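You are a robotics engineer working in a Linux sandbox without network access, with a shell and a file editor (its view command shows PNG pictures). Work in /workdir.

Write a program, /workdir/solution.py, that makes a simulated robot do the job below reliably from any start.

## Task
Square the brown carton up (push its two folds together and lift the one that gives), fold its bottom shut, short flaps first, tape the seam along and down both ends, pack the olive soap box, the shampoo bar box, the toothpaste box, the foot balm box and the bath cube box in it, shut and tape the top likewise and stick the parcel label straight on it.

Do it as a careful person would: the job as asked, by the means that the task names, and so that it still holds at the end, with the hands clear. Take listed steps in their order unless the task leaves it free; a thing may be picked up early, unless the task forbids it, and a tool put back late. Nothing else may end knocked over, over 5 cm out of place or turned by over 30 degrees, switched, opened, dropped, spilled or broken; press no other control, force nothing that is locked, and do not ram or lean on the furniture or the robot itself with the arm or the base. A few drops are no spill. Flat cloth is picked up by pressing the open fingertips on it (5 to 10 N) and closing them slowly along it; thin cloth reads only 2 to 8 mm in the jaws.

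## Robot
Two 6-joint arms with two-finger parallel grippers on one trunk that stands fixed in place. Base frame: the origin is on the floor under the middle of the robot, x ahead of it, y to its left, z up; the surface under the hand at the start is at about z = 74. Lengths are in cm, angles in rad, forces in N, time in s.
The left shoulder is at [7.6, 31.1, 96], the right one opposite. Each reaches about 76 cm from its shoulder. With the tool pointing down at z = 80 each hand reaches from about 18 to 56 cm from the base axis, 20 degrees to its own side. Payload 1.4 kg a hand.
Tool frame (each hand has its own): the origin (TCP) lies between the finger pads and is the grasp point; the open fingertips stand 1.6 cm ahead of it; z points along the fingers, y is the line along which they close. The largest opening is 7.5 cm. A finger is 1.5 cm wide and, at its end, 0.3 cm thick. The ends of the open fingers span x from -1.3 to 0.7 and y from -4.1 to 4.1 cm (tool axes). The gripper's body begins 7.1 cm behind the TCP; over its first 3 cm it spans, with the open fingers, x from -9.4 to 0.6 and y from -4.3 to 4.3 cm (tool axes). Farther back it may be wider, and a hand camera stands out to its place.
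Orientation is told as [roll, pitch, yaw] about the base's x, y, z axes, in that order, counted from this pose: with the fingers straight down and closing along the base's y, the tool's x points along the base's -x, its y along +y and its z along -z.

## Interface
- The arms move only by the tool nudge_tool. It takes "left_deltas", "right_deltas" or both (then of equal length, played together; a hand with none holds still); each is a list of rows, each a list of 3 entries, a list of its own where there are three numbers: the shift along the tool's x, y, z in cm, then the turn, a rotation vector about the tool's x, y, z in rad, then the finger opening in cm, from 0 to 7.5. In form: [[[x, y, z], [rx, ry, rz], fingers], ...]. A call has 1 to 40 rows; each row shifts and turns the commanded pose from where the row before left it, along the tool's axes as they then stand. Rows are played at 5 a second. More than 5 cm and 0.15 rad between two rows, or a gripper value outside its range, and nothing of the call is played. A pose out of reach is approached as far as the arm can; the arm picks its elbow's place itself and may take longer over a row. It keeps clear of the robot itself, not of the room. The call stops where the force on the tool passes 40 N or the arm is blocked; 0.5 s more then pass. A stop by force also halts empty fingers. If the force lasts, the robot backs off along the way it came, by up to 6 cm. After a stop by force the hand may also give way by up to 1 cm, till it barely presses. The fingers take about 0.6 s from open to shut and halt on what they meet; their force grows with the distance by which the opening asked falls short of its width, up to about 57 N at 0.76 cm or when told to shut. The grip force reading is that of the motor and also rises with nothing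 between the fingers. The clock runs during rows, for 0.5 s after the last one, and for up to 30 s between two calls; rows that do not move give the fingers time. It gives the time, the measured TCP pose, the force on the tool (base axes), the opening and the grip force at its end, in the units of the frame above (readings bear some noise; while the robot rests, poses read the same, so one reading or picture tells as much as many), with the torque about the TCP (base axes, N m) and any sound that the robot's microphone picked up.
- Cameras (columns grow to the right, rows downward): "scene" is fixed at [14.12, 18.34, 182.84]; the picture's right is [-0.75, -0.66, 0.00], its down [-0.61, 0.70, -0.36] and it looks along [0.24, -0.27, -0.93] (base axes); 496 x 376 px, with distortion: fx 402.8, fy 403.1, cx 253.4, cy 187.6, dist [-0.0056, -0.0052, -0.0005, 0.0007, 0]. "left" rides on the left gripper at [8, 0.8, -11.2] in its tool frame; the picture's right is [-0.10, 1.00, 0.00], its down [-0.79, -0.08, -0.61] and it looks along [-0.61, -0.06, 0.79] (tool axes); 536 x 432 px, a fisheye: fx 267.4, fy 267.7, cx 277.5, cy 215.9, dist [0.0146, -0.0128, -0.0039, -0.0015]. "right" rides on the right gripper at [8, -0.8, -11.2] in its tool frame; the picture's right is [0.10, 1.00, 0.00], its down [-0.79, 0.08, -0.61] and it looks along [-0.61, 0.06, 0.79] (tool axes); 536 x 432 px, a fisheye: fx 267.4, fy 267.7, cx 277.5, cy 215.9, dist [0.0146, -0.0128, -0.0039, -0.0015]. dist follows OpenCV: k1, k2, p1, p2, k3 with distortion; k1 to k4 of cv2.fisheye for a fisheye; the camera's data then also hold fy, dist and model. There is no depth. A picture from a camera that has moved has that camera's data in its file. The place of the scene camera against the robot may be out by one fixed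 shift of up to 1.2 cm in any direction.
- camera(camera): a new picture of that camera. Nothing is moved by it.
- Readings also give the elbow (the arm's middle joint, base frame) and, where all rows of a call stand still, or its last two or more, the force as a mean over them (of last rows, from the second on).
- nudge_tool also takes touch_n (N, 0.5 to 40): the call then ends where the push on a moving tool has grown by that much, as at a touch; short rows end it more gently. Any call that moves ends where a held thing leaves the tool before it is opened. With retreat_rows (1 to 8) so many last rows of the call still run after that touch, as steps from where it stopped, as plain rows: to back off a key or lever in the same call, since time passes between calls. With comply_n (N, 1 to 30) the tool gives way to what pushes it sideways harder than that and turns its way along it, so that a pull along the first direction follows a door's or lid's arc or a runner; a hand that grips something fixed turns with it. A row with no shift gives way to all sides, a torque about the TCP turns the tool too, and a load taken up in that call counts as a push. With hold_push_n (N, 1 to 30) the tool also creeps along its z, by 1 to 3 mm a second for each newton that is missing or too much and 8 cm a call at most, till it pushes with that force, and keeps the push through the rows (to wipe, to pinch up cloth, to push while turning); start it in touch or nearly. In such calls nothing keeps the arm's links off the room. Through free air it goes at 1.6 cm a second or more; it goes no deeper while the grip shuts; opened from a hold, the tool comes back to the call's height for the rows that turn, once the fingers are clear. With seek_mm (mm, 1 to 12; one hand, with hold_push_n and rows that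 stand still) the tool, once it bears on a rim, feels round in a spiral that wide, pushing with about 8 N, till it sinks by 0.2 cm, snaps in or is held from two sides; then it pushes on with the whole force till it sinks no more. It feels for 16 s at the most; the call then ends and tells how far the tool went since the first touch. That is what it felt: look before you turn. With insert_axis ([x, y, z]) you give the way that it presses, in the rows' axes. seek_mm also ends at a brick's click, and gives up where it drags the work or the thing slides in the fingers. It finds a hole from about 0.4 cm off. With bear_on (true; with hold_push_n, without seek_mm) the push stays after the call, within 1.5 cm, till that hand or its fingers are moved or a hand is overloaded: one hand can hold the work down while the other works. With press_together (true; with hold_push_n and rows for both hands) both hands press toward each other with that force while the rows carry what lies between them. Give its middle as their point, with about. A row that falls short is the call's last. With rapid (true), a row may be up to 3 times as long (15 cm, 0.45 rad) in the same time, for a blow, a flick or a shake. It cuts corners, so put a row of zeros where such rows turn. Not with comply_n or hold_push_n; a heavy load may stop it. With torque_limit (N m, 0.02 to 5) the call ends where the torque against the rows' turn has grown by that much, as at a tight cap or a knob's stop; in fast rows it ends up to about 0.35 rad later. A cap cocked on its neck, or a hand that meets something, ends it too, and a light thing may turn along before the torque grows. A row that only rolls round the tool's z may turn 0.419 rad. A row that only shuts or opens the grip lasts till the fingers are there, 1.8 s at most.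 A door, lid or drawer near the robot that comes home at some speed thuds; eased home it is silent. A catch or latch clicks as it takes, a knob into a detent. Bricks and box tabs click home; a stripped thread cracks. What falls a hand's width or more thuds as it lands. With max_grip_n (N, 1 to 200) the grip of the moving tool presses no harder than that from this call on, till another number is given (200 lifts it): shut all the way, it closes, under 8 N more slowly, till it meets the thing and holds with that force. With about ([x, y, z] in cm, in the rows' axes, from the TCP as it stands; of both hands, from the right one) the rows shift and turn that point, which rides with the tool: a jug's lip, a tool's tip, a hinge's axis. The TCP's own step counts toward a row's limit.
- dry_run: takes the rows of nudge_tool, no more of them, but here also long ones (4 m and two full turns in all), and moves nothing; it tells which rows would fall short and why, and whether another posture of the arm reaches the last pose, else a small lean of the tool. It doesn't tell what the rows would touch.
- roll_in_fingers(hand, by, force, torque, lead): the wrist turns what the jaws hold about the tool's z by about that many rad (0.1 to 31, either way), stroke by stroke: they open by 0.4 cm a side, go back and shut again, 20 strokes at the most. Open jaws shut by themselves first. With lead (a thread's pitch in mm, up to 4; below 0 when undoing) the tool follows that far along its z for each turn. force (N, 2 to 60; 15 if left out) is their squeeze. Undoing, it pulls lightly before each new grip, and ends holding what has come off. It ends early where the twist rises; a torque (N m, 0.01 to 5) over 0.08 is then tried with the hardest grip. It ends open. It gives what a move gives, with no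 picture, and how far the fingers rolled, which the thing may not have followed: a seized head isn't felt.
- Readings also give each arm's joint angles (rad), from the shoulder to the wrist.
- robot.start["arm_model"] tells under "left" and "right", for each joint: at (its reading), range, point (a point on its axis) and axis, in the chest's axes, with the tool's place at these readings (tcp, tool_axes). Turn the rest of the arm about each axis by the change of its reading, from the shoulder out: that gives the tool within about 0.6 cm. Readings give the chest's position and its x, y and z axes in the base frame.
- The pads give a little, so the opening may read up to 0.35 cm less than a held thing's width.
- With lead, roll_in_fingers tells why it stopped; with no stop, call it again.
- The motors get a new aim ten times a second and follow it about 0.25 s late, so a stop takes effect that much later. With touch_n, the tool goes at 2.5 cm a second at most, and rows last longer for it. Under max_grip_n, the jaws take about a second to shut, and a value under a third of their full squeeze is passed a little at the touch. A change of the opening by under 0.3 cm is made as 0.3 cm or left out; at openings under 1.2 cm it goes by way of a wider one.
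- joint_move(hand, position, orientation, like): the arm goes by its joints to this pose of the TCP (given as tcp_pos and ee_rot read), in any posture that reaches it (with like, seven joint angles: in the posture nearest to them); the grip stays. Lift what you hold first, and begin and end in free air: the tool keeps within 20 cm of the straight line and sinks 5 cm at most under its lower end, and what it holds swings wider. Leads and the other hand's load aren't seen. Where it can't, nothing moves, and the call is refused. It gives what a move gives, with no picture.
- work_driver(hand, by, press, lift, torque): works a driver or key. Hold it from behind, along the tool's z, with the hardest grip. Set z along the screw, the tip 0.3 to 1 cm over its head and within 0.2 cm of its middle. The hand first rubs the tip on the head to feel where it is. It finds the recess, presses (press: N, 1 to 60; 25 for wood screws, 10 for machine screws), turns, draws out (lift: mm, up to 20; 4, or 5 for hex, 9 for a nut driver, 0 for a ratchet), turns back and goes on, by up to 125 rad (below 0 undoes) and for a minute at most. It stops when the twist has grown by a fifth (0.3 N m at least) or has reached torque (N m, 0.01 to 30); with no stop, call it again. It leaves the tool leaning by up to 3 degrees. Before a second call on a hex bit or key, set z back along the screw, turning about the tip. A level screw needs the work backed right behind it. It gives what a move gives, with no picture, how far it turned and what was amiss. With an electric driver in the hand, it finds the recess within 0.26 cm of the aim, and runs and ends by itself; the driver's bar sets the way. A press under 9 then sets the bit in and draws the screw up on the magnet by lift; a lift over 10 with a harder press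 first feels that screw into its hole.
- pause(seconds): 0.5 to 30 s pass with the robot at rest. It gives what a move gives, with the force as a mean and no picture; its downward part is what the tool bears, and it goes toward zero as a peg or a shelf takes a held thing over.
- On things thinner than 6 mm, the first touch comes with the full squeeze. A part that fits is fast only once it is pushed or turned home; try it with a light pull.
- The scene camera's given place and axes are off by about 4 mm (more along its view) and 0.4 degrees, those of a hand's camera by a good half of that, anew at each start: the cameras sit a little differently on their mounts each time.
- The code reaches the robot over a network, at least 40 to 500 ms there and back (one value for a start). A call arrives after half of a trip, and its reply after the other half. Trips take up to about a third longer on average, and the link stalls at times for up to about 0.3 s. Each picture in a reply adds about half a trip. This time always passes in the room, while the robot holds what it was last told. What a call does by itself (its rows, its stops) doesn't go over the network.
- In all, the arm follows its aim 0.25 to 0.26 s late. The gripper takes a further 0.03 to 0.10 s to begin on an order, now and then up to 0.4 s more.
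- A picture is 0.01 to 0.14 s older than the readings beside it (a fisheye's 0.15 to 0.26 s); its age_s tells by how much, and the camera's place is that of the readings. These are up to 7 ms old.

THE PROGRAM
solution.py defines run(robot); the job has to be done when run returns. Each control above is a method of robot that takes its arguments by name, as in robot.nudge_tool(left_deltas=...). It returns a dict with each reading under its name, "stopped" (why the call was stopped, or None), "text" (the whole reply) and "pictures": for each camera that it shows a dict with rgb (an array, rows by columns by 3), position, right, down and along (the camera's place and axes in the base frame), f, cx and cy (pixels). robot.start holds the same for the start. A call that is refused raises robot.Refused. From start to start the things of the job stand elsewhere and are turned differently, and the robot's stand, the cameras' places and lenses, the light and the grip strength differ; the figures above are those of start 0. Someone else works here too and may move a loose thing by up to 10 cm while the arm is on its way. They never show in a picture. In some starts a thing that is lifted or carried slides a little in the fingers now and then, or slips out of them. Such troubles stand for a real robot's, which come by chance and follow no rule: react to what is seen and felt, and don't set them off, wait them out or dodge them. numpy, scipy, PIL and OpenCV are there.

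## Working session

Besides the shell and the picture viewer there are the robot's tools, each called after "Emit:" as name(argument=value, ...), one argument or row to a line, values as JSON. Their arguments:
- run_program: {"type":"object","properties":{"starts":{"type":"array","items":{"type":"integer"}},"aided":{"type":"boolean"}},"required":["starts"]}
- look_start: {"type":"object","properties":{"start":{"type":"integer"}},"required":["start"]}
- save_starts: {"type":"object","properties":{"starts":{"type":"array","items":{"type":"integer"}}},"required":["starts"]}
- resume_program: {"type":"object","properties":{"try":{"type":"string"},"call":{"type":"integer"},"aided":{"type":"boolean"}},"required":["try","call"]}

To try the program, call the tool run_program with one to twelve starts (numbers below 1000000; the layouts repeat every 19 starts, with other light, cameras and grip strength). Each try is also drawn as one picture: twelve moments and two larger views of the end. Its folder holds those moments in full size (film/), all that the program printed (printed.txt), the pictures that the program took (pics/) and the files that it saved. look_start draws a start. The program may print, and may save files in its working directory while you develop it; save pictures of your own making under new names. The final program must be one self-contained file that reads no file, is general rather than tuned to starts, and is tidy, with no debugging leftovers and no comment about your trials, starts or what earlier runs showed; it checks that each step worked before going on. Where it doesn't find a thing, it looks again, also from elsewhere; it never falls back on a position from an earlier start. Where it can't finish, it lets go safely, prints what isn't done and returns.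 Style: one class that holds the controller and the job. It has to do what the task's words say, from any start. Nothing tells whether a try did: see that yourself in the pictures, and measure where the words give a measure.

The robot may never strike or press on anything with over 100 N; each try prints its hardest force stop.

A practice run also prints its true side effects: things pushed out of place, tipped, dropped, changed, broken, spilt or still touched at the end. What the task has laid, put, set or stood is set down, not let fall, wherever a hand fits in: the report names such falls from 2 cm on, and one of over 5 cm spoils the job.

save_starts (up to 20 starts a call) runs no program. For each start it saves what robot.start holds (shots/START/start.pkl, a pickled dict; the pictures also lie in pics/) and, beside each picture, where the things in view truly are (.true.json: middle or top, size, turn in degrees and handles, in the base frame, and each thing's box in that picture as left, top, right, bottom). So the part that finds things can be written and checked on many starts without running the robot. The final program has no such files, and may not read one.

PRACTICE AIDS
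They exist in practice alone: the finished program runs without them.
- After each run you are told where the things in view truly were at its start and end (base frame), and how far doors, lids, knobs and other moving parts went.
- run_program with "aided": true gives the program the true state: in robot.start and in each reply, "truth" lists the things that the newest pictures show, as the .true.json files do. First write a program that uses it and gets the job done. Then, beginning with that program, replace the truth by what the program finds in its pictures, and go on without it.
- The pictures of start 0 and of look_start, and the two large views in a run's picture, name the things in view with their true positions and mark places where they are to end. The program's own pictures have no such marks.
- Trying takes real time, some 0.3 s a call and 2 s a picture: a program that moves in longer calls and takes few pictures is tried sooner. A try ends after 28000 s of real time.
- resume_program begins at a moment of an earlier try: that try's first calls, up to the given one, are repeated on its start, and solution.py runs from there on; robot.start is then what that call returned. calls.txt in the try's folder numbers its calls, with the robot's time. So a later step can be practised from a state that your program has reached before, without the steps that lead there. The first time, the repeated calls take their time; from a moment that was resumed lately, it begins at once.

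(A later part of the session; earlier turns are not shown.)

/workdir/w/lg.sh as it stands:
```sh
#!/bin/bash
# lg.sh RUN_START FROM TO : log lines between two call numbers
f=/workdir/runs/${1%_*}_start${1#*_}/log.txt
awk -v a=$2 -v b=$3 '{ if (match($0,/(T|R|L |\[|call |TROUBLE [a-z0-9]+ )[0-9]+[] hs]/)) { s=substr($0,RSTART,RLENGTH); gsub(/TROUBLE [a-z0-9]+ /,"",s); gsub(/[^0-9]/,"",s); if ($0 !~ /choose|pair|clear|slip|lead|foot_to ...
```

```bash
cd /workdir; ls runs/086_start309; grep -n "Trouble\|TROUBLE\|choose\|^==" runs/086_start309/log.txt | cut -c1-200 | tail -30; grep -h "TROUBLE" runs/0{77,80,86}_start*/log.txt | grep -i "slipped\|moved" | cut -c1-160
```

```text
calls.txt
cartons.pkl
film
film.png
log.txt
looks.pkl
pics
printed.txt
solution.py
state_fold1.pkl
state_open.pkl
state_room.pkl
state_survey.pkl
42:== survey call 50 t=121
44:   choose move the tape gun [(-0.0, 'right', (20, -1))]
49:   choose move the olive soap box [(-0.09, 'left', ((0, -20, 0, 0), ((46.0, 40.0, 75.5), 0), 180))]
54:   choose move the toothpaste box [(-1.40, 'left', ((2, -20, 0, 0), ((46.0, 22.0, 75.5), 0), 0))]
59:   choose move the foot balm box [(-1.36, 'left', ((1, -45, 1.5, 0), ((49.0, 31.0, 75.5), 0), 180))]
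79:== room call 105 t=252
94:   choose stand the carton up [(-1.60, 'left', ((7, -45, 30, 1), 24.27842299187381, (41.0, -4.0))), (-3.96, 'right', ((0, 45, 50, -1), 12.139211495936905, (41.0, -4.0)))]
116:== open call 142 t=356
148:== fold1 call 176 t=453
155:!! TROUBLE tape1 186 the gun has slipped out of the fingers | stopped in row 10 (right hand): the held thing left the tool; the commanded pose is now the measured one | play < play < move < travel
156:Trouble: the gun has slipped out of the fingers.
166:   choose fold a long flap [(-1.65, 'left', (-5, (340, 50, 60)))]
179:   choose fold a long flap [(-0.06, 'right', (-5, (100, 70, 0)))]
195:!! TROUBLE tape1 217 there is no room for the tape gun | None | ready_gun < tape_shut < attempt
196:Trouble: there is no room for the tape gun.
205:   choose fold a long flap [(-1.66, 'left', (-5, (340, 50, 60)))]
218:   choose fold a long flap [(-0.07, 'right', (-5, (100, 70, 0)))]
234:!! TROUBLE tape1 245 there is no room for the tape gun | None | ready_gun < tape_shut < attempt
235:Trouble: there is no room for the tape gun.
244:   choose fold a long flap [(-1.65, 'left', (-5, (320, 60, 60)))]
255:   choose fold a long flap [(-0.05, 'right', (-5, (100, 70, 0)))]
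271:!! TROUBLE tape1 273 there is no room for the tape gun | None | ready_gun < tape_shut < attempt
272:Trouble: there is no room for the tape gun.
281:   choose fold a long flap [(-1.53, 'left', (-5, (0, 60, 45)))]
294:   choose fold a long flap [(-0.32, 'right', (-5, (100, 70, 0)))]
310:!! TROUBLE tape1 301 there is no room for the tape gun | None | ready_gun < tape_shut < attempt
311:Trouble: there is no room for the tape gun.
!! TROUBLE room 75 the toothpaste box has slipped out of the fingers | stopped in row 4 (left hand): the held thing left the tool; the commanded pose is now the
!! TROUBLE tape1 236 the gun has slipped out of the fingers | stopped in row 3 (right hand): the held thing left the tool; the commanded pose is now the measure
!! TROUBLE room 56 the gun has slipped out of the fingers | stopped in row 4 (right hand): the held thing left the tool; the commanded pose is now the measured 
!! TROUBLE p3 296 the olive soap box has slipped out of the fingers | None | play < play < move < pick
!! TROUBLE tape1 186 the gun has slipped out of the fingers | stopped in row 5 (right hand): the held thing left the tool; the commanded pose is now the measure
!! TROUBLE p3 302 the olive soap box has slipped out of the fingers | None | play < play < move < travel
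!! TROUBLE p3 317 the olive soap box has been moved | None | confirm < pick < pack < pack_box
!! TROUBLE p3 328 the olive soap box has been moved | None | confirm < pick < pack < pack_box
!! TROUBLE p3 343 the olive soap box has been moved | None | confirm < pick < pack < pack_box
!! TROUBLE p3 354 the olive soap box has been moved | None | confirm < pick < pack < pack_box
!! TROUBLE room 103 the olive soap box has slipped out of the fingers | stopped in row 4 (right hand): the held thing left the tool; the commanded pose is now t
!! TROUBLE room 63 the olive soap box has slipped out of the fingers | stopped in row 5 (left hand): the held thing left the tool; the commanded pose is now the
!! TROUBLE p1 281 the shampoo bar box has slipped out of the fingers | None | play < play < move < pick
!! TROUBLE p1 292 the shampoo bar box has slipped out of the fingers | None | play < play < move < pick
!! TROUBLE tape1 186 the gun has slipped out of the fingers | stopped in row 10 (right hand): the held thing left the tool; the commanded pose is now the measur
!! TROUBLE room 92 the foot balm box has been moved | None | confirm < pick < put_aside < fetch
!! TROUBLE p4 338 the bath cube box has slipped out of the fingers | None | play < play < move < travel
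```

```bash
cd /workdir; cat src/g_boxes.py src/h_clear.py
```

```text
    # ---------------------------------------------------------------- the boxes

    @staticmethod
    def box_grip(box, quarter, pitch, offset, twist=0.0):
        """The tool's pose at a box, and the box's width between the fingers."""
        x = turned(UP, 90 * quarter) @ box.R[:, 0]
        R = turned(UP, twist) @ leaning(x, pitch, x)
        spot = box.centre + offset * x + (box.half[2] - 0.3) * UP
        return Aim(spot, R, 7.5), 2 * box.half[1 - quarter % 2]

    @staticmethod
    def before(aim, share):
        """An aim on the way to a grip, from which the hand's camera sees the box."""
        return aim._replace(p=aim.p + share * (2.5 * UP - 5.5 * aim.R[:, 2]))

    @staticmethod
    def as_load(box, aim):
        r = box.half.min()
        spread = [np.linspace(r - half, half - r, int(half / r + 0.99)) for half in box.half]
        centres = (box.centre + np.array(list(itertools.product(*spread))) @ box.R.T - aim.p) @ aim.R
        return Load(np.column_stack([centres, np.full(len(centres), r + 0.2)]), (box.centre - aim.p) @ aim.R, 0.7)

    def box_grips(self, name, hand, loosely=False):
        """The ways in which a hand can take a box, the best first; loosely, also near its end or askew."""
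        box = self.blocks[name][0]

        def plan(_, *option):
            aim, past = (self.box_grip(box, *option[:3], times * option[3])[0] for times in (1, 2))
            return [self.before(aim, 1.0), self.before(aim, 0.5), past, aim, aim._replace(p=aim.p + 6 * UP)]

        spare = min(box.half[0] - 1.6, 2.6)
        offsets, twists = (-spare, 0, spare), (0,)
        if loosely:
            offsets += (min(box.half[0] - 1.1, 4.0), -min(box.half[0] - 1.1, 4.0))
            twists += (-15, 15) + (-24, 24) * int(box.half[1] < 2)
        options = choices(graded((0, 1, 2, 3) if box.half[0] < 3 else (0, 2)), graded(range(-55, 21, 5), -20, 200),
                          graded(offsets, 0, 10), graded(twists, 0, 25))
        return self.ranked(hand, plan, options, (name,), need=0.2, enough=1.0, count=8 if loosely else len(options))

    def pick(self, hand, name, grip):
        """Takes a box and lifts it. One that stays askew in the fingers is first turned straight on the table."""
        aim = self.box_grip(self.blocks[name][0], *grip)[0]
        self.travel(**{hand: self.before(aim, 1.0)}, rest=2)
        self.confirm(name, hand)
        if self.sizes[name] != BOXES[name]:
            raise Trouble(f"the {name} stands on edge")
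        box = self.blocks[name][0]
        aim, width = self.box_grip(box, *grip)
        self.move(**{hand: [self.before(aim, 0.6), aim]}, step=2.0)
        self.fingers(hand, 0.0, rest=5, max_grip_n=14)
        if grip[3] and self.opening(hand) > width + 0.2:
            self.move(**{hand: self.box_grip(box, *grip[:3], 2 * grip[3])[0]._replace(gap=0.0)}, rest=1)
            self.fingers(hand, 7.5)
            self.move(**{hand: aim}, rest=1)
            self.fingers(hand, 0.0, rest=5)
        self.dbg("picked " + name, hand)  #dbg
        if not -0.8 < self.opening(hand) - width < 0.6:
            raise Trouble(f"the {name} is not in the fingers")
        self.held[hand], self.carrying[hand] = self.as_load(box, self.box_grip(box, *grip[:3])[0]), (name, grip)
        del self.blocks[name]
        out = max(17.5 - corners([box])[:, 0].min(), 0) * AHEAD
        self.move(**{hand: [self.shifted(hand, out + z * UP) for z in (0.7, 6)]}, step=2.0)

    def let_go(self, hand, name, box, gap):
        self.held[hand] = self.carrying[hand] = None
        self.fingers(hand, gap)
        self.blocks[name], self.poses[name] = [box], np.array([*box.centre[:2], bearing(box.R[:, 0])])

    def pack(self, name):
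        """Sets a box down at its place in the carton, leaning so that the hand keeps to the carton's middle."""
        hand, box = "left", self.blocks[name][0]
        along, side, inner, roll, height = PLACES[name]
        _, d, across = self.seam()
        floor = np.array([*self.carton.centre[:2], TABLE + 2 * CARD + height])

        def setting(grip, tilt, up, share=1.0, back=0.0):
            aim, width = self.box_grip(box, *grip[:3])
            lying = turned(UP, bearing(d) - bearing(box.R[:, 0]) - 90 * grip[0])
            turn = turned(d, -side * roll * share) @ turned(across, tilt) @ lying
            low = ((corners([box]) - box.centre) @ turn[2]).min()
            aside = side * (inner + width / 2) * across
            centre = floor + (along - back) * d + share * aside * np.cos(np.radians(1.6 * roll)) + (up - low) * UP
            flat = Block(floor + along * d + aside + box.half[2] * UP, lying @ box.R, box.half)
            return Aim(centre + turn @ (aim.p - box.centre), turn @ aim.R, width + 1.1), flat

        def plan(_, grip, tilt, back):
            return [setting(grip, tilt, *step)[0] for step in
                    ((0.1,), (2, 1, back), (4.5, 1, back), (7.5, 0.75, back), (10.5, 0.5, back), (19.3 - height, 0.3, back))]

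        grips = [(-score, option) for score, option, _ in self.box_grips(name, hand) if min(along, option[2]) < 0]
        options = choices(grips, graded((-8, -4, 0, 4, 8, 12), 0, 40), graded((0, -0.8), 0, 10))
        option = self.choose([hand], plan, options, "pack the " + name, ignore=("carton", *BOXES), need=-0.5, enough=3)[1]
        aims = plan(hand, *option)
        print("      clear", [self.nearest(hand, a) for a in aims], "tcp", F([(aims[0].p - floor) @ v for v in (d, across, UP)]))  #dbg
        self.pick(hand, name, option[0])
        carried = [aim._replace(gap=0.0) for aim in aims]
        self.approach(left=carried[-1])
        for k in (4, 3, 2, 1, 0):
            self.move(left=carried[k], step=2.0)
            high = self.pose(hand)[0][2] - aims[k].p[2]
            if high > 1.6:
                break
        self.dbg("set " + name, hand)  #dbg
        if high > 1.6 and self.pose(hand)[0][2] - aims[0].p[2] > 2.4 + 0.3 * self.tries:
            self.move(left=carried[min(k + 2, 5):], step=2.0)
            raise Trouble(f"the {name} does not go down into the carton")
        if high > 1.0:
            self.move(left=self.shifted(hand, (high - 0.5) * UP))
        self.let_go(hand, name, setting(*option[:2], 0)[1], aims[0].gap)
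        self.move(left=[self.shifted(hand, 2.5 * UP), *aims[3:]])

    def contents(self):
        """What shows in the open carton: tint and light on a grid over its floor."""
        view = self.see_carton()
        top, d, across = self.seam()
        along, aside = np.meshgrid(np.arange(-10.5, 10.6, 0.5), np.arange(-7.0, 7.1, 0.5))
        pixels = project(view, top - 7 * UP + along[..., None] * d + aside[..., None] * across)
        return np.stack([sampled(layer, pixels) for layer in (view.tint[..., 0], view.tint[..., 1], 0.4 * view.light)], -1)

    def put_aside(self, hand, name):
        """Sets a box down in a free spot: beside the site with the left hand, or within that hand's reach."""
        box = level_block(*self.poses[name][:2], TABLE + BOXES[name][2] / 2, BOXES[name], self.poses[name][2])
        edge = self.site_edge()

        def lying(spot, turn):
            return level_block(*spot[:2], box.centre[2], BOXES[name], bearing(spot - SHOULDERS["left"]) + turn)

        def cost(spot, turn):
            points, margin = outline([lying(spot, turn)], 3.0), self.table_margin([spot[:2]]) - box.half[0]
            if hand == "left" and points[:, 1].min() < edge + 2 or margin < 3:
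                return np.inf
            far = {each: np.linalg.norm((spot - SHOULDERS[each])[:2]) for each in SIDE}
            return (max(6 - self.room(points, (name,)), 0) ** 2 / 9 + abs(turn) / 60 + max(6 - margin, 0) / 3
                    + (abs(far["left"] - 42) if hand == "left" else max(far.values()) - 45) / 12)

        def setting(grip, spot, turn, half):
            aim, flat = self.box_grip(box, *grip[:3])[0], lying(spot, turn + half - 90 * (grip[0] % 2))
            return Aim(flat.centre + flat.R @ box.R.T @ (aim.p - box.centre), flat.R @ box.R.T @ aim.R, 7.5), flat

        def plan(_, grip, place, half):
            aim = setting(grip, *place, half)[0]
            return [aim, aim._replace(p=aim.p + 6 * UP)]

        if self.held[hand]:
            grips = [(0.0, self.carrying[hand][1])]
        else:
            grips = [(-score, option) for score, option, _ in self.box_grips(name, hand, loosely=True)]
        places = sorted(((cost(spot, turn), (tuple(spot), turn)) for spot in self.spots for turn in (0, -30, 30, -60, 60)))
        options = choices(grips, [place for place in places[:60] if place[0] < 8], graded((0, 180)))
        with self.unloaded(hand):
            option = self.choose([hand], plan, options, "move the " + name, ignore=(name,), need=0.3, enough=1.0)[1]
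        if not self.held[hand]:
            self.pick(hand, name, option[0])
        down, over = plan(hand, *option)
        self.travel(**{hand: over._replace(gap=0.0)})
        self.move(**{hand: down._replace(gap=0.0)}, step=2.0)
        self.let_go(hand, name, setting(option[0], *option[1], option[2])[1], 7.5)
        self.move(**{hand: over})
        self.dbg_thing(name, self.poses[name])  #dbg

    # ---------------------------------------------------------------- making room

    def room(self, points, ignore=()):
        """The least distance of these points from the things."""
        return min(block_distance(block, points).min() for name, blocks in self.blocks.items()
                   if name not in (*ignore, "robot") for block in blocks)

    def table_margin(self, points):
        return min(cv2.pointPolygonTest(self.table, (float(x), float(y)), True) for x, y in points)

    def push_round(self, name):
        """Turns a box that lies crosswise at the end of the arms' reach till it points at a shoulder: one of its ends
        is pushed away, or drawn nearer with the fingers hooked over it."""
        box, pose = self.blocks[name][0], self.poses[name]

        def away(hand):
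            return unit((box.centre - SHOULDERS[hand]) * [1, 1, 0])

        def swing(hand, quarter, angle):
            """The box's pivot, the spot to push, the way to push it, and the turn that comes of it."""
            end = turned(UP, 90 * quarter) @ box.R[:, 0]
            turn = angle * np.sign(np.cross(end, away(hand))[2])
            way, length = np.sign(turn) * np.cross(UP, end), box.half[quarter % 2]
            return box.centre - 0.8 * length * end, 1.5 * length * end - box.half[1 - quarter % 2] * way, way, turn

        def cost(hand, *option):
            pivot, _, _, turn = swing(hand, *option)
            self.set_pose(name, [*(pivot + turned(UP, turn) @ (box.centre - pivot))[:2], pose[2] + turn])
            grips = self.box_grips(name, hand, loosely=True) if self.room(outline(self.blocks[name]), (name,)) > 0 else []
            self.set_pose(name, pose)
            return 0.5 * (hand == "right") + (option[1] < 0) + abs(turn) / 100 - grips[0][0] if grips else np.inf

        def plan(hand, option, *posture):
            pivot, spot, way, turn = swing(hand, *option)
            R = tilted(*posture, away(hand))
            steps = (((0, 3.5, 4), (0, 2.2, 0.2), (0, 0.1, 0.2), (0.5, 0.1, 0.2), (1, 0.1, 0.2), (1, 2, 0.5), (1, 3, 4))
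                     if option[1] > 0 else ((0, 0, 4), (0, 1.4, 2), (0, 1.4, 0.2), (0.5, 1.6, 0), (1, 1.6, 0), (1, 2, 2), (1, 2, 4)))
            return [fingertip(pivot + turned(UP, share * turn) @ (spot - off * way) + z * UP, R, 0.0) for share, off, z in steps]

        pushing = choices(graded((90, 180, 270)), graded(range(40, 71, 10), 50, 60), graded((-15, 0, 15), 0, 50))
        hooking = choices(graded((180,)), graded(range(35, 56, 5), 35, 30), graded((0,)))
        found = []
        for hand in SIDE:
            swings = itertools.product((0, 1, 2, 3) if box.half[0] < 3 else (0, 2), (-50, -35, 20, 35, 50, 65))
            options = [(price + more, (option, *posture)) for option in swings if (price := cost(hand, *option)) < np.inf
                       for more, posture in (pushing if option[1] > 0 else hooking)]
            found += [(score, hand, aims) for score, _, aims in self.ranked(hand, plan, sorted(options), (name,), enough=1.0)]
        if not found:
            raise NoWay(f"there is no way to reach the {name}")
        _, hand, aims = max(found, key=lambda f: f[0])
        self.park(OTHER[hand])
        self.travel(**{hand: aims[0]})
        self.move(**{hand: aims[1:]}, step=1.2)
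        self.locate(name)

    def topple(self, name):
        """Pushes over a box that has come to stand on edge."""
        nearer = min(SIDE, key=lambda hand: np.linalg.norm(self.blocks[name][0].centre - SHOULDERS[hand]))
        if self.look_at(nearer, self.blocks[name][0].centre, 26):
            self.confirm(name, nearer)
        box = self.blocks[name][0]
        if self.sizes[name] == BOXES[name]:
            return

        def cost(side):
            fallen = box._replace(centre=box.centre + side * (box.half[2] + 2.5) * box.R[:, 1], half=box.half[[0, 2, 2]])
            points = outline([fallen], 3.0)
            return max(2 - self.room(points, (name,)), 0) + max(3 - self.table_margin(points[:, :2]), 0)

        def plan(_, side, *posture):
            way = side * box.R[:, 1]
            spot = box.centre + (box.half[2] - 0.9) * UP - box.half[1] * way
            return [fingertip(spot + ahead * way + z * UP, tilted(*posture, way), 0.0)
                    for ahead, z in ((-2.5, 4), (-2.5, 0), (5.5, 0), (3.5, 4))]

        options = choices([(cost(side), side) for side in (1, -1)], graded(range(0, 360, 45)),
                          graded(range(0, 61, 15), 30, 40), graded(range(-50, 51, 25), 0, 80))
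        hand, option = self.choose(SIDE, plan, options, "lay the " + name + " flat", ignore=(name,))
        aims = plan(hand, *option)
        self.park(OTHER[hand])
        self.travel(**{hand: aims[0]})
        self.move(**{hand: aims[1:]}, step=1.2)
        self.locate(name)

    def fetch(self, name):
        """Brings a box to the left of the site, if need be by way of the right hand."""
        for _ in range(4):
            with contextlib.suppress(NoWay):
                return self.put_aside("left", name)
            self.park("left")
            if np.linalg.norm(self.poses[name][:2] - SHOULDERS["left"][:2]) > 52:
                with contextlib.suppress(NoWay):
                    self.put_aside("right", name)
                    self.park("right")
                    continue
            elif self.box_grips(name, "left"):
                break
            self.push_round(name)
        self.put_aside("left", name)

    def site_edge(self):
        """How far to the left the room for the work on the carton goes."""
        return max(17.0, self.flat_place(("gun", *BOXES))[1] + 25) if self.carton.shear < 10 else 17.0

    def clear_site(self, wait=False):
        """Moves the boxes that are in the carton's way, and those that are far off."""
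        def far(name):
            return np.linalg.norm(self.poses[name][:2] - SHOULDERS["left"][:2])

        edge = self.site_edge()
        for name in sorted(set(BOXES) - set(self.packed), key=far):
            if self.sizes[name] != BOXES[name]:
                self.topple(name)
            if corners(self.blocks[name])[:, 1].min() < edge or far(name) > 58:
                try:
                    self.fetch(name)
                except NoWay:
                    if not wait:
                        raise

    @staticmethod
    def flat_sweep(pose):
        """The room that the flat carton and the hands at its folds take up."""
        return moved([level_block(0, 0, 78, (39, 26, 8)), level_block(0, 3, 78, (54, 12, 8))], *pose)

    def flat_cost(self, pose, ignore=()):
        """How ill a pose suits the flat carton for being squared up."""
        place, yaw = self.site("flat")
        off = (pose - [*place, yaw + 2.5 * (pose[0] - place[0])]) / [4.0, 6.0, 5.0]
        return off @ off + max(2.0 - self.room(outline(self.flat_sweep(pose)), (*CARTON, *ignore)), 0) ** 2

    def flat_place(self, ignore=()):
        place, yaw = self.site("flat")
        return min((np.array([*place + [x, y], yaw + 2.5 * x]) for x in (-3.5, -2, 0, 2) for y in range(-4, 11, 2)),
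                   key=lambda pose: self.flat_cost(pose, ignore))

    def place_flat(self):
        """Brings the flat carton to where both hands reach its folds."""
        best = self.flat_place(BOXES)
        for _ in range(3):
            self.locate("flat")
            if self.flat_cost(self.poses["flat"], BOXES) < self.flat_cost(best, BOXES) + 1.2:
                return
            self.slide_flat(best[:2], best[2])
        self.locate("flat")

    def slide_flat(self, place, yaw):
        """Presses on the flat carton with both hands and slides it to a place, round what is in the way."""
        start = self.carton
        shift, swing = np.array([*(place - start.centre[:2]), 0.0]), wrapped(yaw - bearing(start.R[:, 0]))

        def slid(x, y, turn):
            return start._replace(centre=start.centre + shift * [x, y, 0], R=turned(UP, turn * swing) @ start.R)

        def way(via):
            return [slid(*shares) for shares in (*np.linspace(0, via, 4)[1:], *np.linspace(via, 1, 4)[1:])]

        def worth(via):
            rooms = [min(self.room(outline(panels(tube)), CARTON), 3.0) for tube in way(via)]
            return sum(rooms) - np.abs(np.array(via) - 0.5).sum()

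        stages = way(max(itertools.product((0.5, 0.0, 1.0), repeat=3), key=worth))

        def plan(hand, along, *posture):
            def pressing(tube, z, push):
                spot = np.array([*(tube.centre - SIDE[hand] * along * tube.R[:, 0])[:2], TABLE + 3 * CARD + z])
                R = tube.R @ start.R.T @ tilted(*posture, heading(-40 * SIDE[hand]))
                return fingertip(spot, R, 2.0, -push * UP)

            aims = [pressing(tube, 0, 7) for tube in (start, *stages)]
            pulls = [b._replace(push=b.push + 2.2 * unit(b.p + b.R @ TIP - a.p - a.R @ TIP + 1e-6))
                     for a, b in itertools.pairwise(aims)]
            return [pressing(start, 4, 0), aims[0], *pulls, aims[-1], pressing(stages[-1], 0, 0), pressing(stages[-1], 4, 0)]

        options = choices(graded((8, 12, 16), 12, 30), graded((0, 180)), graded(range(0, 51, 10), 0, 60), graded((0,)))
        chosen = self.choose_pair(plan, options, "slide the flat carton", CARTON, need=0.0, enough=0.0)
        aims = {hand: plan(hand, *chosen[hand]) for hand in SIDE}
        self.approach(**{hand: aims[hand][0] for hand in SIDE})
        self.move(**{hand: aims[hand][1] for hand in SIDE}, step=1.5)
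        self.dbg("pressed", *SIDE)  #dbg
        self.move(**{hand: aims[hand][2:-3] for hand in SIDE}, step=1.5, rest=2)
        self.dbg("slid", *SIDE)  #dbg
        self.move(**{hand: aims[hand][-3:] for hand in SIDE}, step=1.5)
        self.set_pose("flat", [*place, yaw])
```

```bash
cd /workdir/w; cat dry2.py par.sh; sed -n 1,60p off.py
```

```text
"""planning check with a perfect robot and no pictures: dry2.py layouts 'stage,stage' [-v]"""
from vis import *
from s12 import truth
import time
V='-v' in sys.argv
import off; _print=off._print
if not V: off.print=lambda *a: None
class Perfect:
    Refused=RuntimeError
    def __init__(s,N): s.start=pickle.load(open(f'/workdir/shots/{N}/start.pkl','rb')); s.t=0
    def reply(s):
        c=s.c; d=dict(c.last,stopped=None,text="heard: rip snap",truth=None,time_s=s.t)
        for h in SIDE:
            p,R=chain(AS_READ[h],c.joints(h))[2:]; d[h+"_tcp_pos"]=p; d[h+"_ee_rot"]=Rotation.from_matrix(R@TOOL_DOWN.T).as_euler("xyz"); d[h+"_finger_gap"]=c.aim[h].gap or (c.w if h==c.wh and c.w else 0.2)
        return d
    def nudge_tool(s,**k): s.t+=0.8+0.2*len(k.get("left_deltas") or k.get("right_deltas")); return s.reply()
    def pause(s,seconds): s.t+=seconds; return s.reply()
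class Dry(Dev):
    w,wh=0,None
    def look(s,cam): return s.view
    def refine(s,name,*a,**k): return s.find(name)
    def find(s,name,*a,**k):
        if name not in s.blocks and name!="flat": s.set_pose(name,s.poses[name])
        return True
    def see_carton(s,*a,**k): s.park(); return s.view
    def approach(s,**k): s.travel(**k)
    def contents(s): s.park(); s.k=getattr(s,'k',0)+1; return np.full((30,40,3),s.k)
    def label_shows(s): s.park(); return 'label' in s.poses
    def lay_label(s): super().lay_label(); s.set_pose('label',[*(s.seam()[0]+3.5*s.carton.R[:,1])[:2],bearing(s.carton.R[:,0])])
    def take_label(s): s.w=0; super().take_label()
    def let_go(s,*a): s.w=0; super().let_go(*a)
    def taped(s): s.dbg_inspect(); return True
    def dbg_trouble(s,e): raise e
    def dbg_pictures(s): pass
    def pack_all(s):
        for n in PLACES: s.pack_box(n)
    def dbg_label(s,w): pass
    def dbg_packed(s): pass
    def dbg_inspect(s): s.acts.append("see"+"".join(h[0] for h in SIDE if any(s.look_at(h, s.seam()[0] + 12 * SIDE[h]*s.seam()[1] - 4 * UP, far, face=SIDE[h]*s.seam()[1]) for far in (24,20,28)) and not s.park(h)))
    def warn(s,t):
        k=t.split(" ",2)[2]
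        if k not in s.__dict__.setdefault("warned",[]) and not ("box" in k and "put_aside" in k) and not ("feeder" in k and "fetch_label" in k): s.warned.append(k); s.acts.append("["+t[0]+t[t.index(" "):].split("<")[0]+"]")
    def pick(s,hand,name,grip): s.wh=hand; s.w=s.box_grip(s.blocks[name][0],*grip)[1]; s.acts.append(hand[0]+":"+name[:4]); super().pick(hand,name,grip)
    def take_gun(s,*a): s.wh,s.w="right",2.2; super().take_gun(*a)
    def lay_gun(s,pose,*a): s.acts.append("gun"+F(s.poses["gun"],0)+F(pose,0)); super().lay_gun(pose,*a); s.w=0
    def slide_flat(s,place,yaw): s.acts.append("flat"+F(place,0)); super().slide_flat(place,yaw)
    def push_round(s,name):
        b=s.blocks[name][0]; p0=s.poses[name]; super().push_round(name); h=[h for h in SIDE if h in s.moved][0]
        P=[a.p+a.R@TIP for a in s.moved[h]]; turn=2*wrapped(bearing(P[3]-P[2])-bearing(P[2]-P[1]))
        c=P[3]+turned(UP,turn)@(b.centre-P[1]); s.set_pose(name,[*c[:2],p0[2]+turn]); s.acts.append(f"push{h[0]}{name[:4]}{turn:.0f}")
    def move(s,**k):
        if k.get("step")==1.2: s.moved=k
        return super().move(**k)
    def roll(s,*steps,**k):
        a,z=super().roll(*steps,**k)
        return (a,z-3) if len(steps)==1 and len(steps[0])==5 and steps[0][4]==7 and a>12.5 else (a,z)
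LEAF={0:(78,-10,-2),1:(64.7,-5.7,-4),2:(76,6.4,0),3:(67.7,.6,-1),4:(75,-1,2),5:(75.6,-3.7,1),6:(73.8,0,-1),7:(65.3,2.4,-2),8:(64.6,-3.5,-1),9:(69.7,1,1),10:(80,-7.7,0),11:(66.7,9,5),12:(65,0,-6),13:(73.6,1,-4),14:(63,-5,2),15:(54.5,-39,-45),16:(79.7,10,1.5),17:(76,-3,0),18:(61,-13,-1)}
GUNS={0:(50,-56,-4),1:(36,-44,22),2:(47,-39,10),3:(36,-48.5,22),4:(49,-54,16),5:(48,-47,16),9:(47,-49,12),11:(43,-39,17),12:(36,-44,12),15:(3.9,-55.5,-54),17:(47.6,-48.2,0)}
def world(N):
    r=Perfect(N); c=Dry(Counting(r,0)); r.c=c; c.acts=[]; T=truth(N); c.robot.truth=list(T.values())
    p=r.start['pictures']['scene']; c.view=v=developed(p,balls_at({}))
    for name in ("feeder","gun","flat",*BOXES):
        t=c.true_of(name)
        if name=="gun" and N in GUNS: t=GUNS[N]
        if name=="flat" and t is None: t={11:(36,0,-90),16:(51,0,-79)}[N]
        if t is None: t={"gun":(LEAF[N][0]-28,-47,10),"feeder":(28,-57,-50) if N==15 else (60,-38,0)}.get(name,(36,40,0)); _print("   (no truth for",name,")")
        c.set_pose(name,t)
    c.robot.truth=None
    c.set_pose("leaflet",LEAF[N]); c.calibrate=lambda h,names:None; c.survey()
    c.table=np.float32([(np.array([*LEAF[N][:2],0])+turned(UP,LEAF[N][2])@[x,y,0])[:2] for x,y in ((-50,-75),(25,-75),(25,60),(-50,60))])[:,None]
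    return c
ALL="make_room();open_carton();fold_shut();tape_shut();turn_over();pack_all();fold_shut();tape_shut();return_gun();stick_label()"
if __name__=="__main__":
  for N in eval(sys.argv[1]):
    t0=time.time(); c=world(N)
    try:
        for st in (ALL if sys.argv[2]=="all" else sys.argv[2]).split(";"): eval("c."+st)
        res="ok"
    except Trouble as e: res="TROUBLE "+st+" "+str(e)+" | "+" < ".join(f.name for f in traceback.extract_tb(e.__traceback__)[::-1][:4])
    _print(N,res,*c.acts,f"t={c.last['time_s']:.0f} calls={c.robot.n} cpu={time.time()-t0:.0f}",flush=True)
#!/bin/bash
# par.sh 'stages' : dry run on all layouts
cd /workdir/w; export OMP_NUM_THREADS=1 OPENBLAS_NUM_THREADS=1
timeout 570 python3 dry2.py "${2:-list(range(19))}[::2]" "$1" > /tmp/a.txt 2>&1 &
timeout 570 python3 dry2.py "${2:-list(range(19))}[1::2]" "$1" > /tmp/b.txt 2>&1; wait
cat /tmp/a.txt /tmp/b.txt | cut -c1-260 | tail -50
"""offline harness: from off import *; c=dummy()"""
import glob, pickle, sys
exec("".join(open(p).read() for p in sorted(glob.glob('/workdir/src/[a-y]_*.py'))) + open('/workdir/src/dev.py').read())
class Fake:
    Refused = RuntimeError
    def __init__(s, start=0): s.start = pickle.load(open(f'/workdir/shots/{start}/start.pkl','rb'))
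print = _print
def dummy(start=0):
    c = Dev(Counting(Fake(start), 0))
    for h in SIDE: c.aim[h] = Aim(*chain(AS_READ[h], PARKED)[2:], 0.0, np.zeros(3), TIP)
    return c
```

```bash
cd /workdir; cat src/j_label.py; w/lg.sh 086_316 gun end 190 | tail -45
```

```text
    # ---------------------------------------------------------------- the label

    @staticmethod
    def pinch(spot, way, posture, gap=0.0):
        """The aim that has the fingertips over and under a level sheet, whose far end lies that way."""
        skew, pitch, side = posture
        z = turned(UP, skew) @ way
        return fingertip(spot, turned(np.cross(UP, way), pitch) @ frame(z, side * np.cross(UP, z)), gap)

    def peeling(self, posture):
        """The aims that take the label by its free end and draw it off the feeder."""
        middle, way = np.array([*self.poses["feeder"][:2], 81.5]), heading(self.poses["feeder"][2])
        return [self.pinch(middle - (4 + back) * way + z * UP, way, posture, gap) for back, z, gap in
                ((7, 1.5, 2.5), (3.5, 0, 2.5), (0, 0, 2.5), (3, 1, 0.0), (8, 7, 0.0), (9, 13, 0.0))]

    def label_place(self, side):
        """The label's middle, on a long flap of the shut carton."""
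        return self.seam()[0] + 3.5 * side * self.carton.R[:, 1]

    def laying(self, posture, side, end):
        """The aims that set the label's far end on the carton, lower it and draw the fingers off it."""
        way = end * self.seam()[1]
        far = self.label_place(side) + LABEL[0] / 2 * way
        steps = [(45, 0, 4, 0.0), *((angle, 0, 0, 0.0) for angle in (45, 35, 25, 15, 8)),
                 (8, 0, 0.7, 1.5), (8, 5, 0.7, 1.5), (8, 5, 5, 1.5)]
        return [self.pinch(far - (9.5 * heading(angle)[0] + back) * way + (9.5 * heading(angle)[1] + z) * UP, way, posture, gap)
                for angle, back, z, gap in steps]

    def take_label(self):
        """Takes the label off the feeder, in a way in which it can be laid on the carton."""
        self.locate("feeder")
        del self.blocks["feeder"][1:]
        postures = choices(graded(range(-60, 61, 10), 0, 40), graded((20, 27, 34), 27, 20), graded((-1, 1)))
        postures = [(-score, option) for score, option, _ in
                    self.ranked("right", lambda _, *o: self.peeling(o), postures, need=-0.1, enough=1.0, count=len(postures))]
        options = choices(postures, graded((1, -1), 1, 2), graded((-1, 1)))
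        posture = self.choose(["right"], lambda _, *o: self.laying(*o), options, "lay the label", ignore=CARTON)[1][0]
        self.travel(right=self.peeling(posture)[0], rest=2)
        self.confirm("feeder", "right")
        aims, way = self.peeling(posture), heading(self.poses["feeder"][2])
        self.move(right=aims[1], step=1.2)
        for back in (0.0, 0.8, 1.5):
            self.move(right=aims[2]._replace(p=aims[2].p - back * way), step=1.2, rest=2)
            self.fingers("right", 0.0, rest=5, max_grip_n=30)
            self.dbg_label("pinched")  #dbg
            if self.opening("right") < 0.25:
                break
            self.fingers("right", aims[2].gap)
        else:
            raise Trouble("the label's free end is not in the fingers")
        self.move(right=aims[3:], step=1.2)
        self.dbg_label("peeled")  #dbg
        droop = self.aim["right"].R.T @ (way - 0.8 * UP)
        self.held["right"] = Load(np.array([(*(TIP + far * droop), 3.0) for far in (3, 6)]), TIP, 0.0)
        self.carrying["right"] = "label", posture

    def lay_label(self):
        """Lays the label in the fingers on the carton."""
        posture, options = self.carrying["right"][1], choices(graded((1, -1), 1, 2), graded((-1, 1)))
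        with self.unloaded("right"):
            place = self.choose(["right"], lambda _, *o: self.laying(posture, *o), options, "lay the label", ignore=CARTON)[1]
        aims = self.laying(posture, *place)
        self.approach(right=aims[0], ignore=CARTON[:1])
        self.held["right"] = self.carrying["right"] = None
        self.dbg_label("over")  #dbg
        self.move(right=aims[1:6], step=1.0, rest=1)
        self.dbg_label("laid")  #dbg
        self.move(right=aims[6], rest=3)
        self.move(right=aims[7:], step=1.0)
        self.dbg_label("left")  #dbg

    def label_shows(self):
        """Whether the label is seen to lie on the carton."""
        self.park()
        return self.find("label", self.look("scene"), self.carton.centre[:2], 9)

    def press_label(self):
        """Presses the label on, from its middle out."""
        top, d, _ = self.seam()
        middle = np.array([*self.poses["label"][:2], top[2]])

        def plan(_, spin, lean):
            R = tilted(spin, lean, 0, d)
            return [fingertip(middle + along * d + z * UP, R, 4.0, -push * UP) for along in (0, 4.3, -4.3)
                    for z, push in ((2, 0), (0, 0), (0, 12), (0, 0), (2, 0))]

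        options = choices(graded((0, 180)), graded(range(-30, 31, 10), 0, 40))
        hand, option = self.choose(SIDE, plan, options, "press the label on", ignore=(*CARTON, "label"))
        aims = plan(hand, *option)
        self.approach(**{hand: aims[0]}, ignore=CARTON[:1])
        self.move(**{hand: aims[1:]}, step=1.2)
        self.dbg_label("pressed")  #dbg
```

```bash
cd /workdir; cat src/b_sight.py
```

```text
# ---- pictures ----
# A picture: its tint (log of red and of blue over green) and its light (log), both against the table's grey;
# the camera's place, axes (columns: right, down, along) and lens; the balls that cover the robot's arms.
View = namedtuple("View", "tint light position R lens balls")
TINTS = {"card": (0.21, -0.32), "tape": (0.42, -0.60), "handle": (-0.30, 0.32), "olive soap box": (-0.38, -0.41),
         "shampoo bar box": (-0.44, -0.04), "foot balm box": (0.52, -0.70), "bath cube box": (0.26, 0.47)}
SHEET = Block(np.array([8.6, 0.0, 86.1]), turned([0, 1, 0], 35.6), np.array([0.1, 21.0, 14.85]))  # the leaflet


def developed(picture, balls):
    logs = np.log(cv2.GaussianBlur(np.asarray(picture["rgb"], np.float32), (0, 0), 0.6) + 6)
    tint, light = logs[..., [0, 2]] - logs[..., [1]], logs.mean(-1)
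    pale = (light > 3.9) & (np.abs(tint - [0.05, -0.07]).max(-1) < 0.16)
    counts, reds, blues = np.histogram2d(*tint[pale].T, bins=60, range=[[-0.3, 0.3]] * 2)
    red, blue = np.unravel_index(ndimage.gaussian_filter(counts, 1.5).argmax(), counts.shape)
    tint -= np.array([reds[red], blues[blue]], np.float32) + 0.005
    grey = pale & (np.abs(tint).max(-1) < 0.04)
    u, _, v = np.linalg.svd(np.column_stack([picture[axis] for axis in ("right", "down", "along")]))
    lens = (np.array([picture["f"], picture.get("fy", picture["f"])]), np.array([picture["cx"], picture["cy"]]),
            np.array(picture.get("dist", np.zeros(5)), float), picture.get("model") == "fisheye")
    return View(tint, light - (np.median(light[grey]) if grey.any() else 4.8), np.array(picture["position"], float),
                u @ v, lens, balls)


def through_lens(lens, local):
    """The pixels of points that are given in the camera's axes."""
    focal, centre, k, fisheye = lens
    if fisheye:
        r = np.hypot(local[..., 0], local[..., 1]) + 1e-9
        angle = np.minimum(np.arctan2(r, local[..., 2]), 1.35)
        return local[..., :2] * (angle * np.polyval([*k[3::-1], 1], angle ** 2) / r)[..., None] * focal + centre
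    x, y = (np.clip(local[..., axis] / np.maximum(local[..., 2], 1e-3), -1.5, 1.5) for axis in (0, 1))
    rr = x * x + y * y
    stretch = 1 + rr * (k[0] + rr * (k[1] + rr * k[4])) + 2 * k[2] * y + 2 * k[3] * x
    return np.stack([x * stretch + k[3] * rr, y * stretch + k[2] * rr], -1) * focal + centre


def project(view, points):
    return through_lens(view.lens, (points - view.position) @ view.R)


def sight_lines(view, pixels):
    focal, centre, _, fisheye = view.lens
    flat = (pixels - centre) / focal
    for _ in range(4):
        r = np.linalg.norm(flat, axis=-1, keepdims=True) + 1e-9
        local = np.concatenate([flat * np.sin(r) / r, np.cos(r)] if fisheye else [flat, 1 + 0 * r], -1)
        flat = flat + (pixels - through_lens(view.lens, local)) / focal
    return unit(local) @ view.R.T


def at_height(view, pixels, z):
    lines = sight_lines(view, np.asarray(pixels, float))
    return view.position + lines * (z - view.position[2]) / np.minimum(lines[..., 2:], -0.05)


def sampled(image, pixels, outside=0.0):
    return ndimage.map_coordinates(image, np.moveaxis(pixels[..., ::-1], -1, 0), order=1, cval=outside)


def likeness(view, colour):
    """How much each pixel has of a colour, from 0 to 1."""
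    if colour == "white":
        return np.clip((view.light - 0.05) / 0.3, 0, 1) * (np.abs(view.tint).max(-1) < 0.22)
    if colour == "pale":
        steps, size = np.uint8(np.clip(60 * view.light + 180, 0, 255)), 161 if view.lens[3] else 45
        around = np.maximum(cv2.medianBlur(steps, size), cv2.morphologyEx(steps, cv2.MORPH_OPEN, np.ones((size // 2,) * 2)))
        shade = np.clip(((np.float32(steps) - around) / 60 - 0.05) / 0.25, 0, 1) * (np.abs(view.tint).max(-1) < 0.16)
        return cv2.morphologyEx(shade, cv2.MORPH_CLOSE, np.ones((size // 30 * 2 + 1,) * 2))
    if colour == "print":
        paper = np.float32(likeness(view, "white"))
        sheet = cv2.morphologyEx(paper, cv2.MORPH_CLOSE, cv2.getStructuringElement(cv2.MORPH_ELLIPSE, (21, 21)))
        return sheet * np.clip(cv2.GaussianBlur(sheet - paper, (0, 0), 12) / 0.08 - 0.6, 0, 1)
    if colour == "dark":
        return np.clip((-0.3 - view.light) / 0.5, 0, 1)
    tint = np.array(TINTS[colour], np.float32)
    share = view.tint @ tint / (tint @ tint)
    astray = np.abs(view.tint @ [-tint[1], tint[0]]) / (tint @ tint) / np.maximum(share, 0.5)
    return np.clip(1.25 * share - 0.15, 0, 1) * np.clip(2.2 - 4 * astray, 0, 1)


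def first_hits(blocks, eye, lines):
    """For each sight line: how far it goes, the block that it meets (-1: none), and the normal of that face."""
    centres, axes, halves = (np.array(part) for part in zip(*blocks))
    origins = np.einsum("mi,mij->mj", eye - centres, axes)
    ways = np.einsum("ni,mij->nmj", lines, axes) + 1e-12
    spans = np.abs(halves / ways)
    entries = -origins / ways - spans
    far = entries.max(-1)
    far[(far > (entries + 2 * spans).min(-1)) | (far < 0)] = 1e4
    rows, met = np.arange(len(lines)), far.argmin(1)
    return far[rows, met], np.where(far[rows, met] < 1e4, met, -1), axes[met, :, entries[rows, met].argmax(-1)]


def in_sight(view, points, screens=()):
    """Which points lie in the picture and are hidden neither by the arms nor by these blocks."""
    pixels, off = project(view, points), points - view.position
    far, size = np.linalg.norm(off, axis=1), np.array(view.light.shape[::-1])
    seen = (pixels > 3).all(1) & (pixels < size - 4).all(1) & (off @ view.R[:, 2] > 0.45 * far)
    centres, radii = view.balls[:, :3] - view.position, view.balls[:, 3]
    ahead = unit(off) @ centres.T
    seen &= ~((ahead > 0) & (ahead < far[:, None]) & (dot(centres, centres) - ahead ** 2 < radii ** 2)).any(1)
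    return seen & (first_hits(screens, view.position, unit(off))[0] > far - 0.3) if len(screens) else seen


def visible_edges(view, blocks, colours, screens):
    """Points on the edges that show: their blocks, their places in them, the way across each edge in the picture,
    and whether that way leads out of the block's colour."""
    owners, places, ways = [], [], []
    for owner, block in enumerate(blocks):
        step = 5 * np.linalg.norm(block.centre - view.position) / view.lens[0][0]
        for axis in np.flatnonzero(block.half > 0.3 * step):
            count = int(min(2 * block.half[axis] / step + 2, 24))
            grid = np.meshgrid(*(np.linspace(-1, 1, 2 * count + 1)[1::2] if k == axis else (-1, 1) for k in range(3)))
            places.append(np.stack(grid, -1).reshape(-1, 3))
            owners += [owner] * 4 * count
            ways += [block.R[:, axis]] * 4 * count
    owners, places = np.array(owners), np.vstack(places)
    points = placed(blocks, owners, places)
    pixels, far = project(view, points), np.linalg.norm(points - view.position, axis=1)
    along = project(view, points + 0.1 * np.array(ways)) - pixels
    across = unit(along[:, ::-1] * [1, -1] + 1e-9)
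    (far_a, a, face_a), (far_b, b, face_b) = (
        first_hits(blocks, view.position, sight_lines(view, pixels + side * 0.3 * across)) for side in (1, -1))
    kinds = np.array([*colours, ""])
    rim = (kinds[a] == kinds[owners]) != (kinds[b] == kinds[owners])
    fold = (a >= 0) & (b >= 0) & ((np.abs(dot(face_a, face_b)) < 0.9) | (np.abs(far_a - far_b) > 1.5))
    keep = (rim | fold) & (np.minimum(far_a, far_b) > far - 0.6) & in_sight(view, points, screens)
    return owners[keep], places[keep], (across * np.where(kinds[a] == kinds[owners], -1, 1)[:, None])[keep], rim[keep]


def placed(blocks, owners, places):
    centres, axes, halves = (np.array(part)[owners] for part in zip(*blocks))
    return centres + np.einsum("nij,nj->ni", axes, places * halves)


Fit = namedtuple("Fit", "values covariance support count")


def fit_edges(model, colours, mean, spread, screens=(), folds=0.5, rounds=5):
    """The values at which a model's edges lie on those of a picture. `model` gives the view and blocks of these
    colours for any values, which are known beforehand by their mean and spread."""
    values = mean = np.asarray(mean, float)
    prior, shades = np.diag(np.square(spread)), {colour: likeness(model(mean)[0], colour) for colour in set(colours)}
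    steps, known = 0.02 * np.sqrt(np.diag(prior)), np.linalg.inv(prior)
    for level in np.geomspace(1.0, 0.06, rounds):
        view, blocks = model(values)
        owners, places, across, rim = visible_edges(view, blocks, colours, screens)
        if len(owners) < 8:
            return Fit(mean, prior, 0.0, 0)
        points = placed(blocks, owners, places)
        pixels, far = project(view, points), np.median(np.linalg.norm(points - view.position, axis=1))
        shifts = [model(values + step) for step in np.diag(steps)]
        levers = np.column_stack([dot(project(v, placed(b, owners, places)) - pixels, across) for v, b in shifts]) / steps
        widths = np.clip(level * np.sqrt(dot(levers @ prior, levers)), 1.0, 25.0)
        offsets = np.arange(-int(2.5 * widths.max()) - 3, int(2.5 * widths.max()) + 3.1, 0.5)
        line = pixels[:, None] + offsets[:, None] * across[:, None]
        strength = np.abs(ndimage.gaussian_filter1d(sampled(view.light, line), 1.5, order=1))
        strength = folds * strength / (strength + 0.04) * (strength / ndimage.maximum_filter1d(strength + 1e-6, 7)) ** 2
        for colour, shade in shades.items():
            mine = rim & (np.array(colours)[owners] == colour)
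            fall = np.maximum(-ndimage.gaussian_filter1d(sampled(shade, line[mine]), 2.0, order=1), 0)
            strength[mine] = np.minimum(fall / 0.11, 1.3) ** 2 + 0.4 * strength[mine]
        change = np.zeros(len(mean))
        for narrowing in np.geomspace(1.0, 0.4, 8):
            width = np.maximum(widths * narrowing, 0.9)[:, None]
            mass = strength ** 2 * np.exp(-0.5 * ((offsets - (levers @ change)[:, None]) / width) ** 2)
            total = mass.sum(1) + 1e-9
            weights = total / (total + 0.8) / (1.5 * (width[:, 0] ** 2 + 0.2))
            covariance = np.linalg.inv(levers.T * weights @ levers + known)
            change = covariance @ (levers.T @ (weights * (mass @ offsets) / total) + known @ (mean - values))
        values = values + change
        near = np.abs(offsets - (levers @ change)[:, None]) < max(1.1, 0.17 * view.lens[0][0] / far)
        support, count = np.minimum((strength * near).max(1), 0.7)[rim].sum() / 0.7 / max(rim.sum(), 1), int(rim.sum())
    return Fit(values, covariance, support, count)


def level_block(x, y, z, size, yaw=0.0):
    return Block(np.array([x, y, z], float), turned(UP, yaw), np.array(size, float) / 2)


def moved(blocks, x, y, yaw, z=0.0):
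    R = turned(UP, yaw)
    return [Block(R @ block.centre + [x, y, z], R @ block.R, block.half) for block in blocks]


def stances(name):
    """The length, width and height of a box for each face that it may have come to rest on."""
    if name not in BOXES or name == "toothpaste box":
        return [BOXES.get(name)]
    long, wide, thick = BOXES[name]
    return [(long, wide, thick), (long, thick, wide), (wide, thick, long)][:2 + (long > 6)]


def looks_of(name, size=None):
    """A thing's parts by colour, from the lowest up, as it lies at the origin."""
    if name == "toothpaste box":
        return [("pale", [level_block(0, 0, TABLE + BOXES[name][2], (*BOXES[name][:2], 0.02))])]
    if name in BOXES:
        return [(name, bulk_of(name, size))]
    if name == "gun":
        roll, hub = ([level_block(3.7, 1.05, z, (wide, 0.27 * wide, high), yaw) for yaw in range(0, 180, 30)]
                     for wide, z, high in ((10.4, 76.9, 4.9), (6.9, 79.4, 0.1)))
        handle = [level_block(-8.9, -1.66, 76.9, size) for size in ((12.8, 2.2, 2.5), (12.8, 1.4, 3.3))]
        return [("handle", handle), ("tape", roll), ("handle", hub)]
    if name == "feeder":
        return [("dark", [level_block(2.6, 0, 77.7, (11.8, 12, 7.4))]), ("white", [level_block(0, 0, 81.5, LABEL)])]
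    if name == "label":
        return [("white", [level_block(0, 0, TABLE + 2 * HINGE[1] + CARD, LABEL)])]
    if name == "leaflet":
        return [("print", [SHEET])]
    return [("card", [level_block(0, 0, 74.5, (39, 26, 1.0))])]


def bulk_of(name, size=None):
    """The room that a thing takes up, as it lies at the origin."""
    if name in BOXES:
        size = size or BOXES[name]
        return [level_block(0, 0, TABLE + size[2] / 2, size)]
    if name == "leaflet":
        return [Block(np.array([8.6, 0.0, 86.1]), turned([0, 1, 0], 35.6), np.array([1.8, 22.5, 17.0]))]
    nose = [level_block(11.5, -3.6, 76.9, (7.6, 4.0, 5.8), -20)] if name == "gun" else []
    return [block for _, blocks in looks_of(name) for block in blocks][:8] + nose


def onto(view, points, z):
    """Where the sight lines to these points meet a level plane."""
    return view.position + (points - view.position) * (z - view.position[2]) / (points[..., 2:] - view.position[2])


def from_above(view, image, z, middle, reach, screens):
    """A picture laid onto a level plane, three pixels a centimetre, and where the table is in sight through it."""
    across = np.arange(-reach, reach, 1 / 3)
    points = np.stack(np.broadcast_arrays(middle[0] + across, middle[1] + across[:, None], z), -1)
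    seen = in_sight(view, onto(view, points[1::3, 1::3].reshape(-1, 3), TABLE), screens).reshape(len(points[1::3]), -1)
    seen = cv2.resize(seen.astype(np.float32), points.shape[:2], interpolation=cv2.INTER_NEAREST)
    return cv2.remap(image.astype(np.float32), project(view, points).astype(np.float32), None, cv2.INTER_LINEAR), seen


def search(view, parts, middle, reach, yaws, screens, askew=180):
    """Where within reach of a place a thing's parts best match a picture: how well, and the thing's x, y and yaw.
    It faces the robot to within `askew` degrees."""
    z = parts[-1][1][0].centre[2]

    def shadows(blocks, yaw):
        return [onto(view, corners([block]), z)[:, :2] - middle for block in moved(blocks, *middle, yaw)]

    radius = int(max(np.abs(shadows(blocks, yaw)).max() for _, blocks in parts for yaw in yaws)) + 3
    across = np.arange(-reach - radius, reach + radius, 1 / 3)
    bearings = np.degrees(np.arctan2(middle[1] + across[:, None], middle[0] + across))
    nearness = np.hypot(across[:, None], across) / reach
    layers = [from_above(view, likeness(view, colour), z, middle, reach + radius, screens) for colour, _ in parts]
    found = []
    for yaw in yaws:
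        score, masks = 0, np.zeros((len(parts), 6 * radius + 1, 6 * radius + 1), np.uint8)
        for mask, (_, blocks) in zip(masks, parts):
            for shadow in shadows(blocks, yaw):
                cv2.fillConvexPoly(mask, cv2.convexHull(np.int32(24 * (shadow + radius))), 1, shift=3)
        for k, (shade, seen) in enumerate(layers):
            ring = cv2.dilate(masks[k], cv2.getStructuringElement(cv2.MORPH_ELLIPSE, (11, 11)))
            alike = masks[[j > k or colour == parts[k][0] for j, (colour, _) in enumerate(parts)]]
            for sign, kernel in ((1, masks[k] & ~masks[k + 1:].any(0)), (-1, ring & ~alike.any(0))):
                total, weight = (cv2.filter2D(layer, -1, np.float32(kernel / max(kernel.sum(), 1)), borderType=cv2.BORDER_CONSTANT)
                                 for layer in (shade * seen, seen))
                score = score + sign * (total + 0.02 * (1 - sign)) / (weight + 0.04) * np.clip(2.5 * weight, 0, 1)
        score *= (np.abs(wrapped(bearings - yaw)) <= askew) * (nearness <= 1) * (1 - 0.1 * nearness ** 2)
        row, column = np.unravel_index(score.argmax(), score.shape)
        found.append((float(score.max()) / len(parts), middle[0] + across[column], middle[1] + across[row], yaw))
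    return max(found)


def table_outline(view, known, yaw):
    """The corners of what shows of the table, or is known to lie on it; of a rectangle round that, if its yaw is known."""
    grey = (np.abs(cv2.GaussianBlur(view.tint, (0, 0), 1.5)).max(-1) < 0.035) & (np.abs(view.light + 0.13) < 0.35)
    shade, seen = from_above(view, grey, TABLE, (45, -10), 70, ())
    regions = ndimage.label(ndimage.binary_opening(shade * seen > 0.5, iterations=5))[0]
    largest = regions == 1 + np.bincount(regions.ravel())[1:].argmax()
    points = np.array([*np.argwhere(largest)[:, ::-1] / 3 + [45 - 70, -10 - 70], *known])
    if yaw is not None:
        axes = turned(UP, yaw)[:2, :2]
        points = np.array(list(itertools.product(*zip((points @ axes).min(0), (points @ axes).max(0))))) @ axes.T
    return cv2.convexHull(np.float32(points))


def shadow_of(view, blocks):
    """The pixels of the scene camera that these blocks cover."""
    mask = np.zeros(view.light.shape, np.uint8)
    for outline_ in project(view, corners(blocks)).reshape(-1, 8, 2):
        cv2.fillConvexPoly(mask, cv2.convexHull(np.int32(8 * outline_)), 1, shift=3)
    return mask


def card_evidence(view, others):
    """For each pixel of the scene camera: 1 where it shows the carton, -1 where it does not, 0 where there is no telling."""
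    hidden = cv2.dilate(shadow_of(view, others), np.ones((5, 5), np.uint8))
    for pixel, ball in zip(project(view, view.balls[:, :3]), view.balls):
        size = view.lens[0][0] * ball[3] / max((ball[:3] - view.position) @ view.R[:, 2], 10)
        cv2.circle(hidden, tuple(np.int32(pixel).tolist()), int(size), 1, -1)
    coloured = np.clip(np.linalg.norm(view.tint, axis=-1) / 0.1 - 2.2, 0, 1)
    return np.float32(2 * np.maximum(likeness(view, "card"), 0.75 * coloured) - 1) * (1 - hidden)


def match_carton(view, evidence, tube, reach):
    """Shifts a carton by up to `reach` to where it covers most of the evidence. Gives that sum, and the carton."""
    mask = shadow_of(view, panels(tube))
    x, y, wide, high = cv2.boundingRect(mask)
    if not wide:
        return -np.inf, tube
    slack = int(reach * view.lens[0][0] / np.linalg.norm(tube.centre - view.position))
    window = np.pad(evidence, slack)[y:y + high + 2 * slack, x:x + wide + 2 * slack]
    _, best, _, shift = cv2.minMaxLoc(cv2.matchTemplate(window, np.float32(mask[y:y + high, x:x + wide]), cv2.TM_CCORR))
    return best, tube._replace(centre=at_height(view, project(view, tube.centre) + shift - slack, tube.centre[2]))
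```

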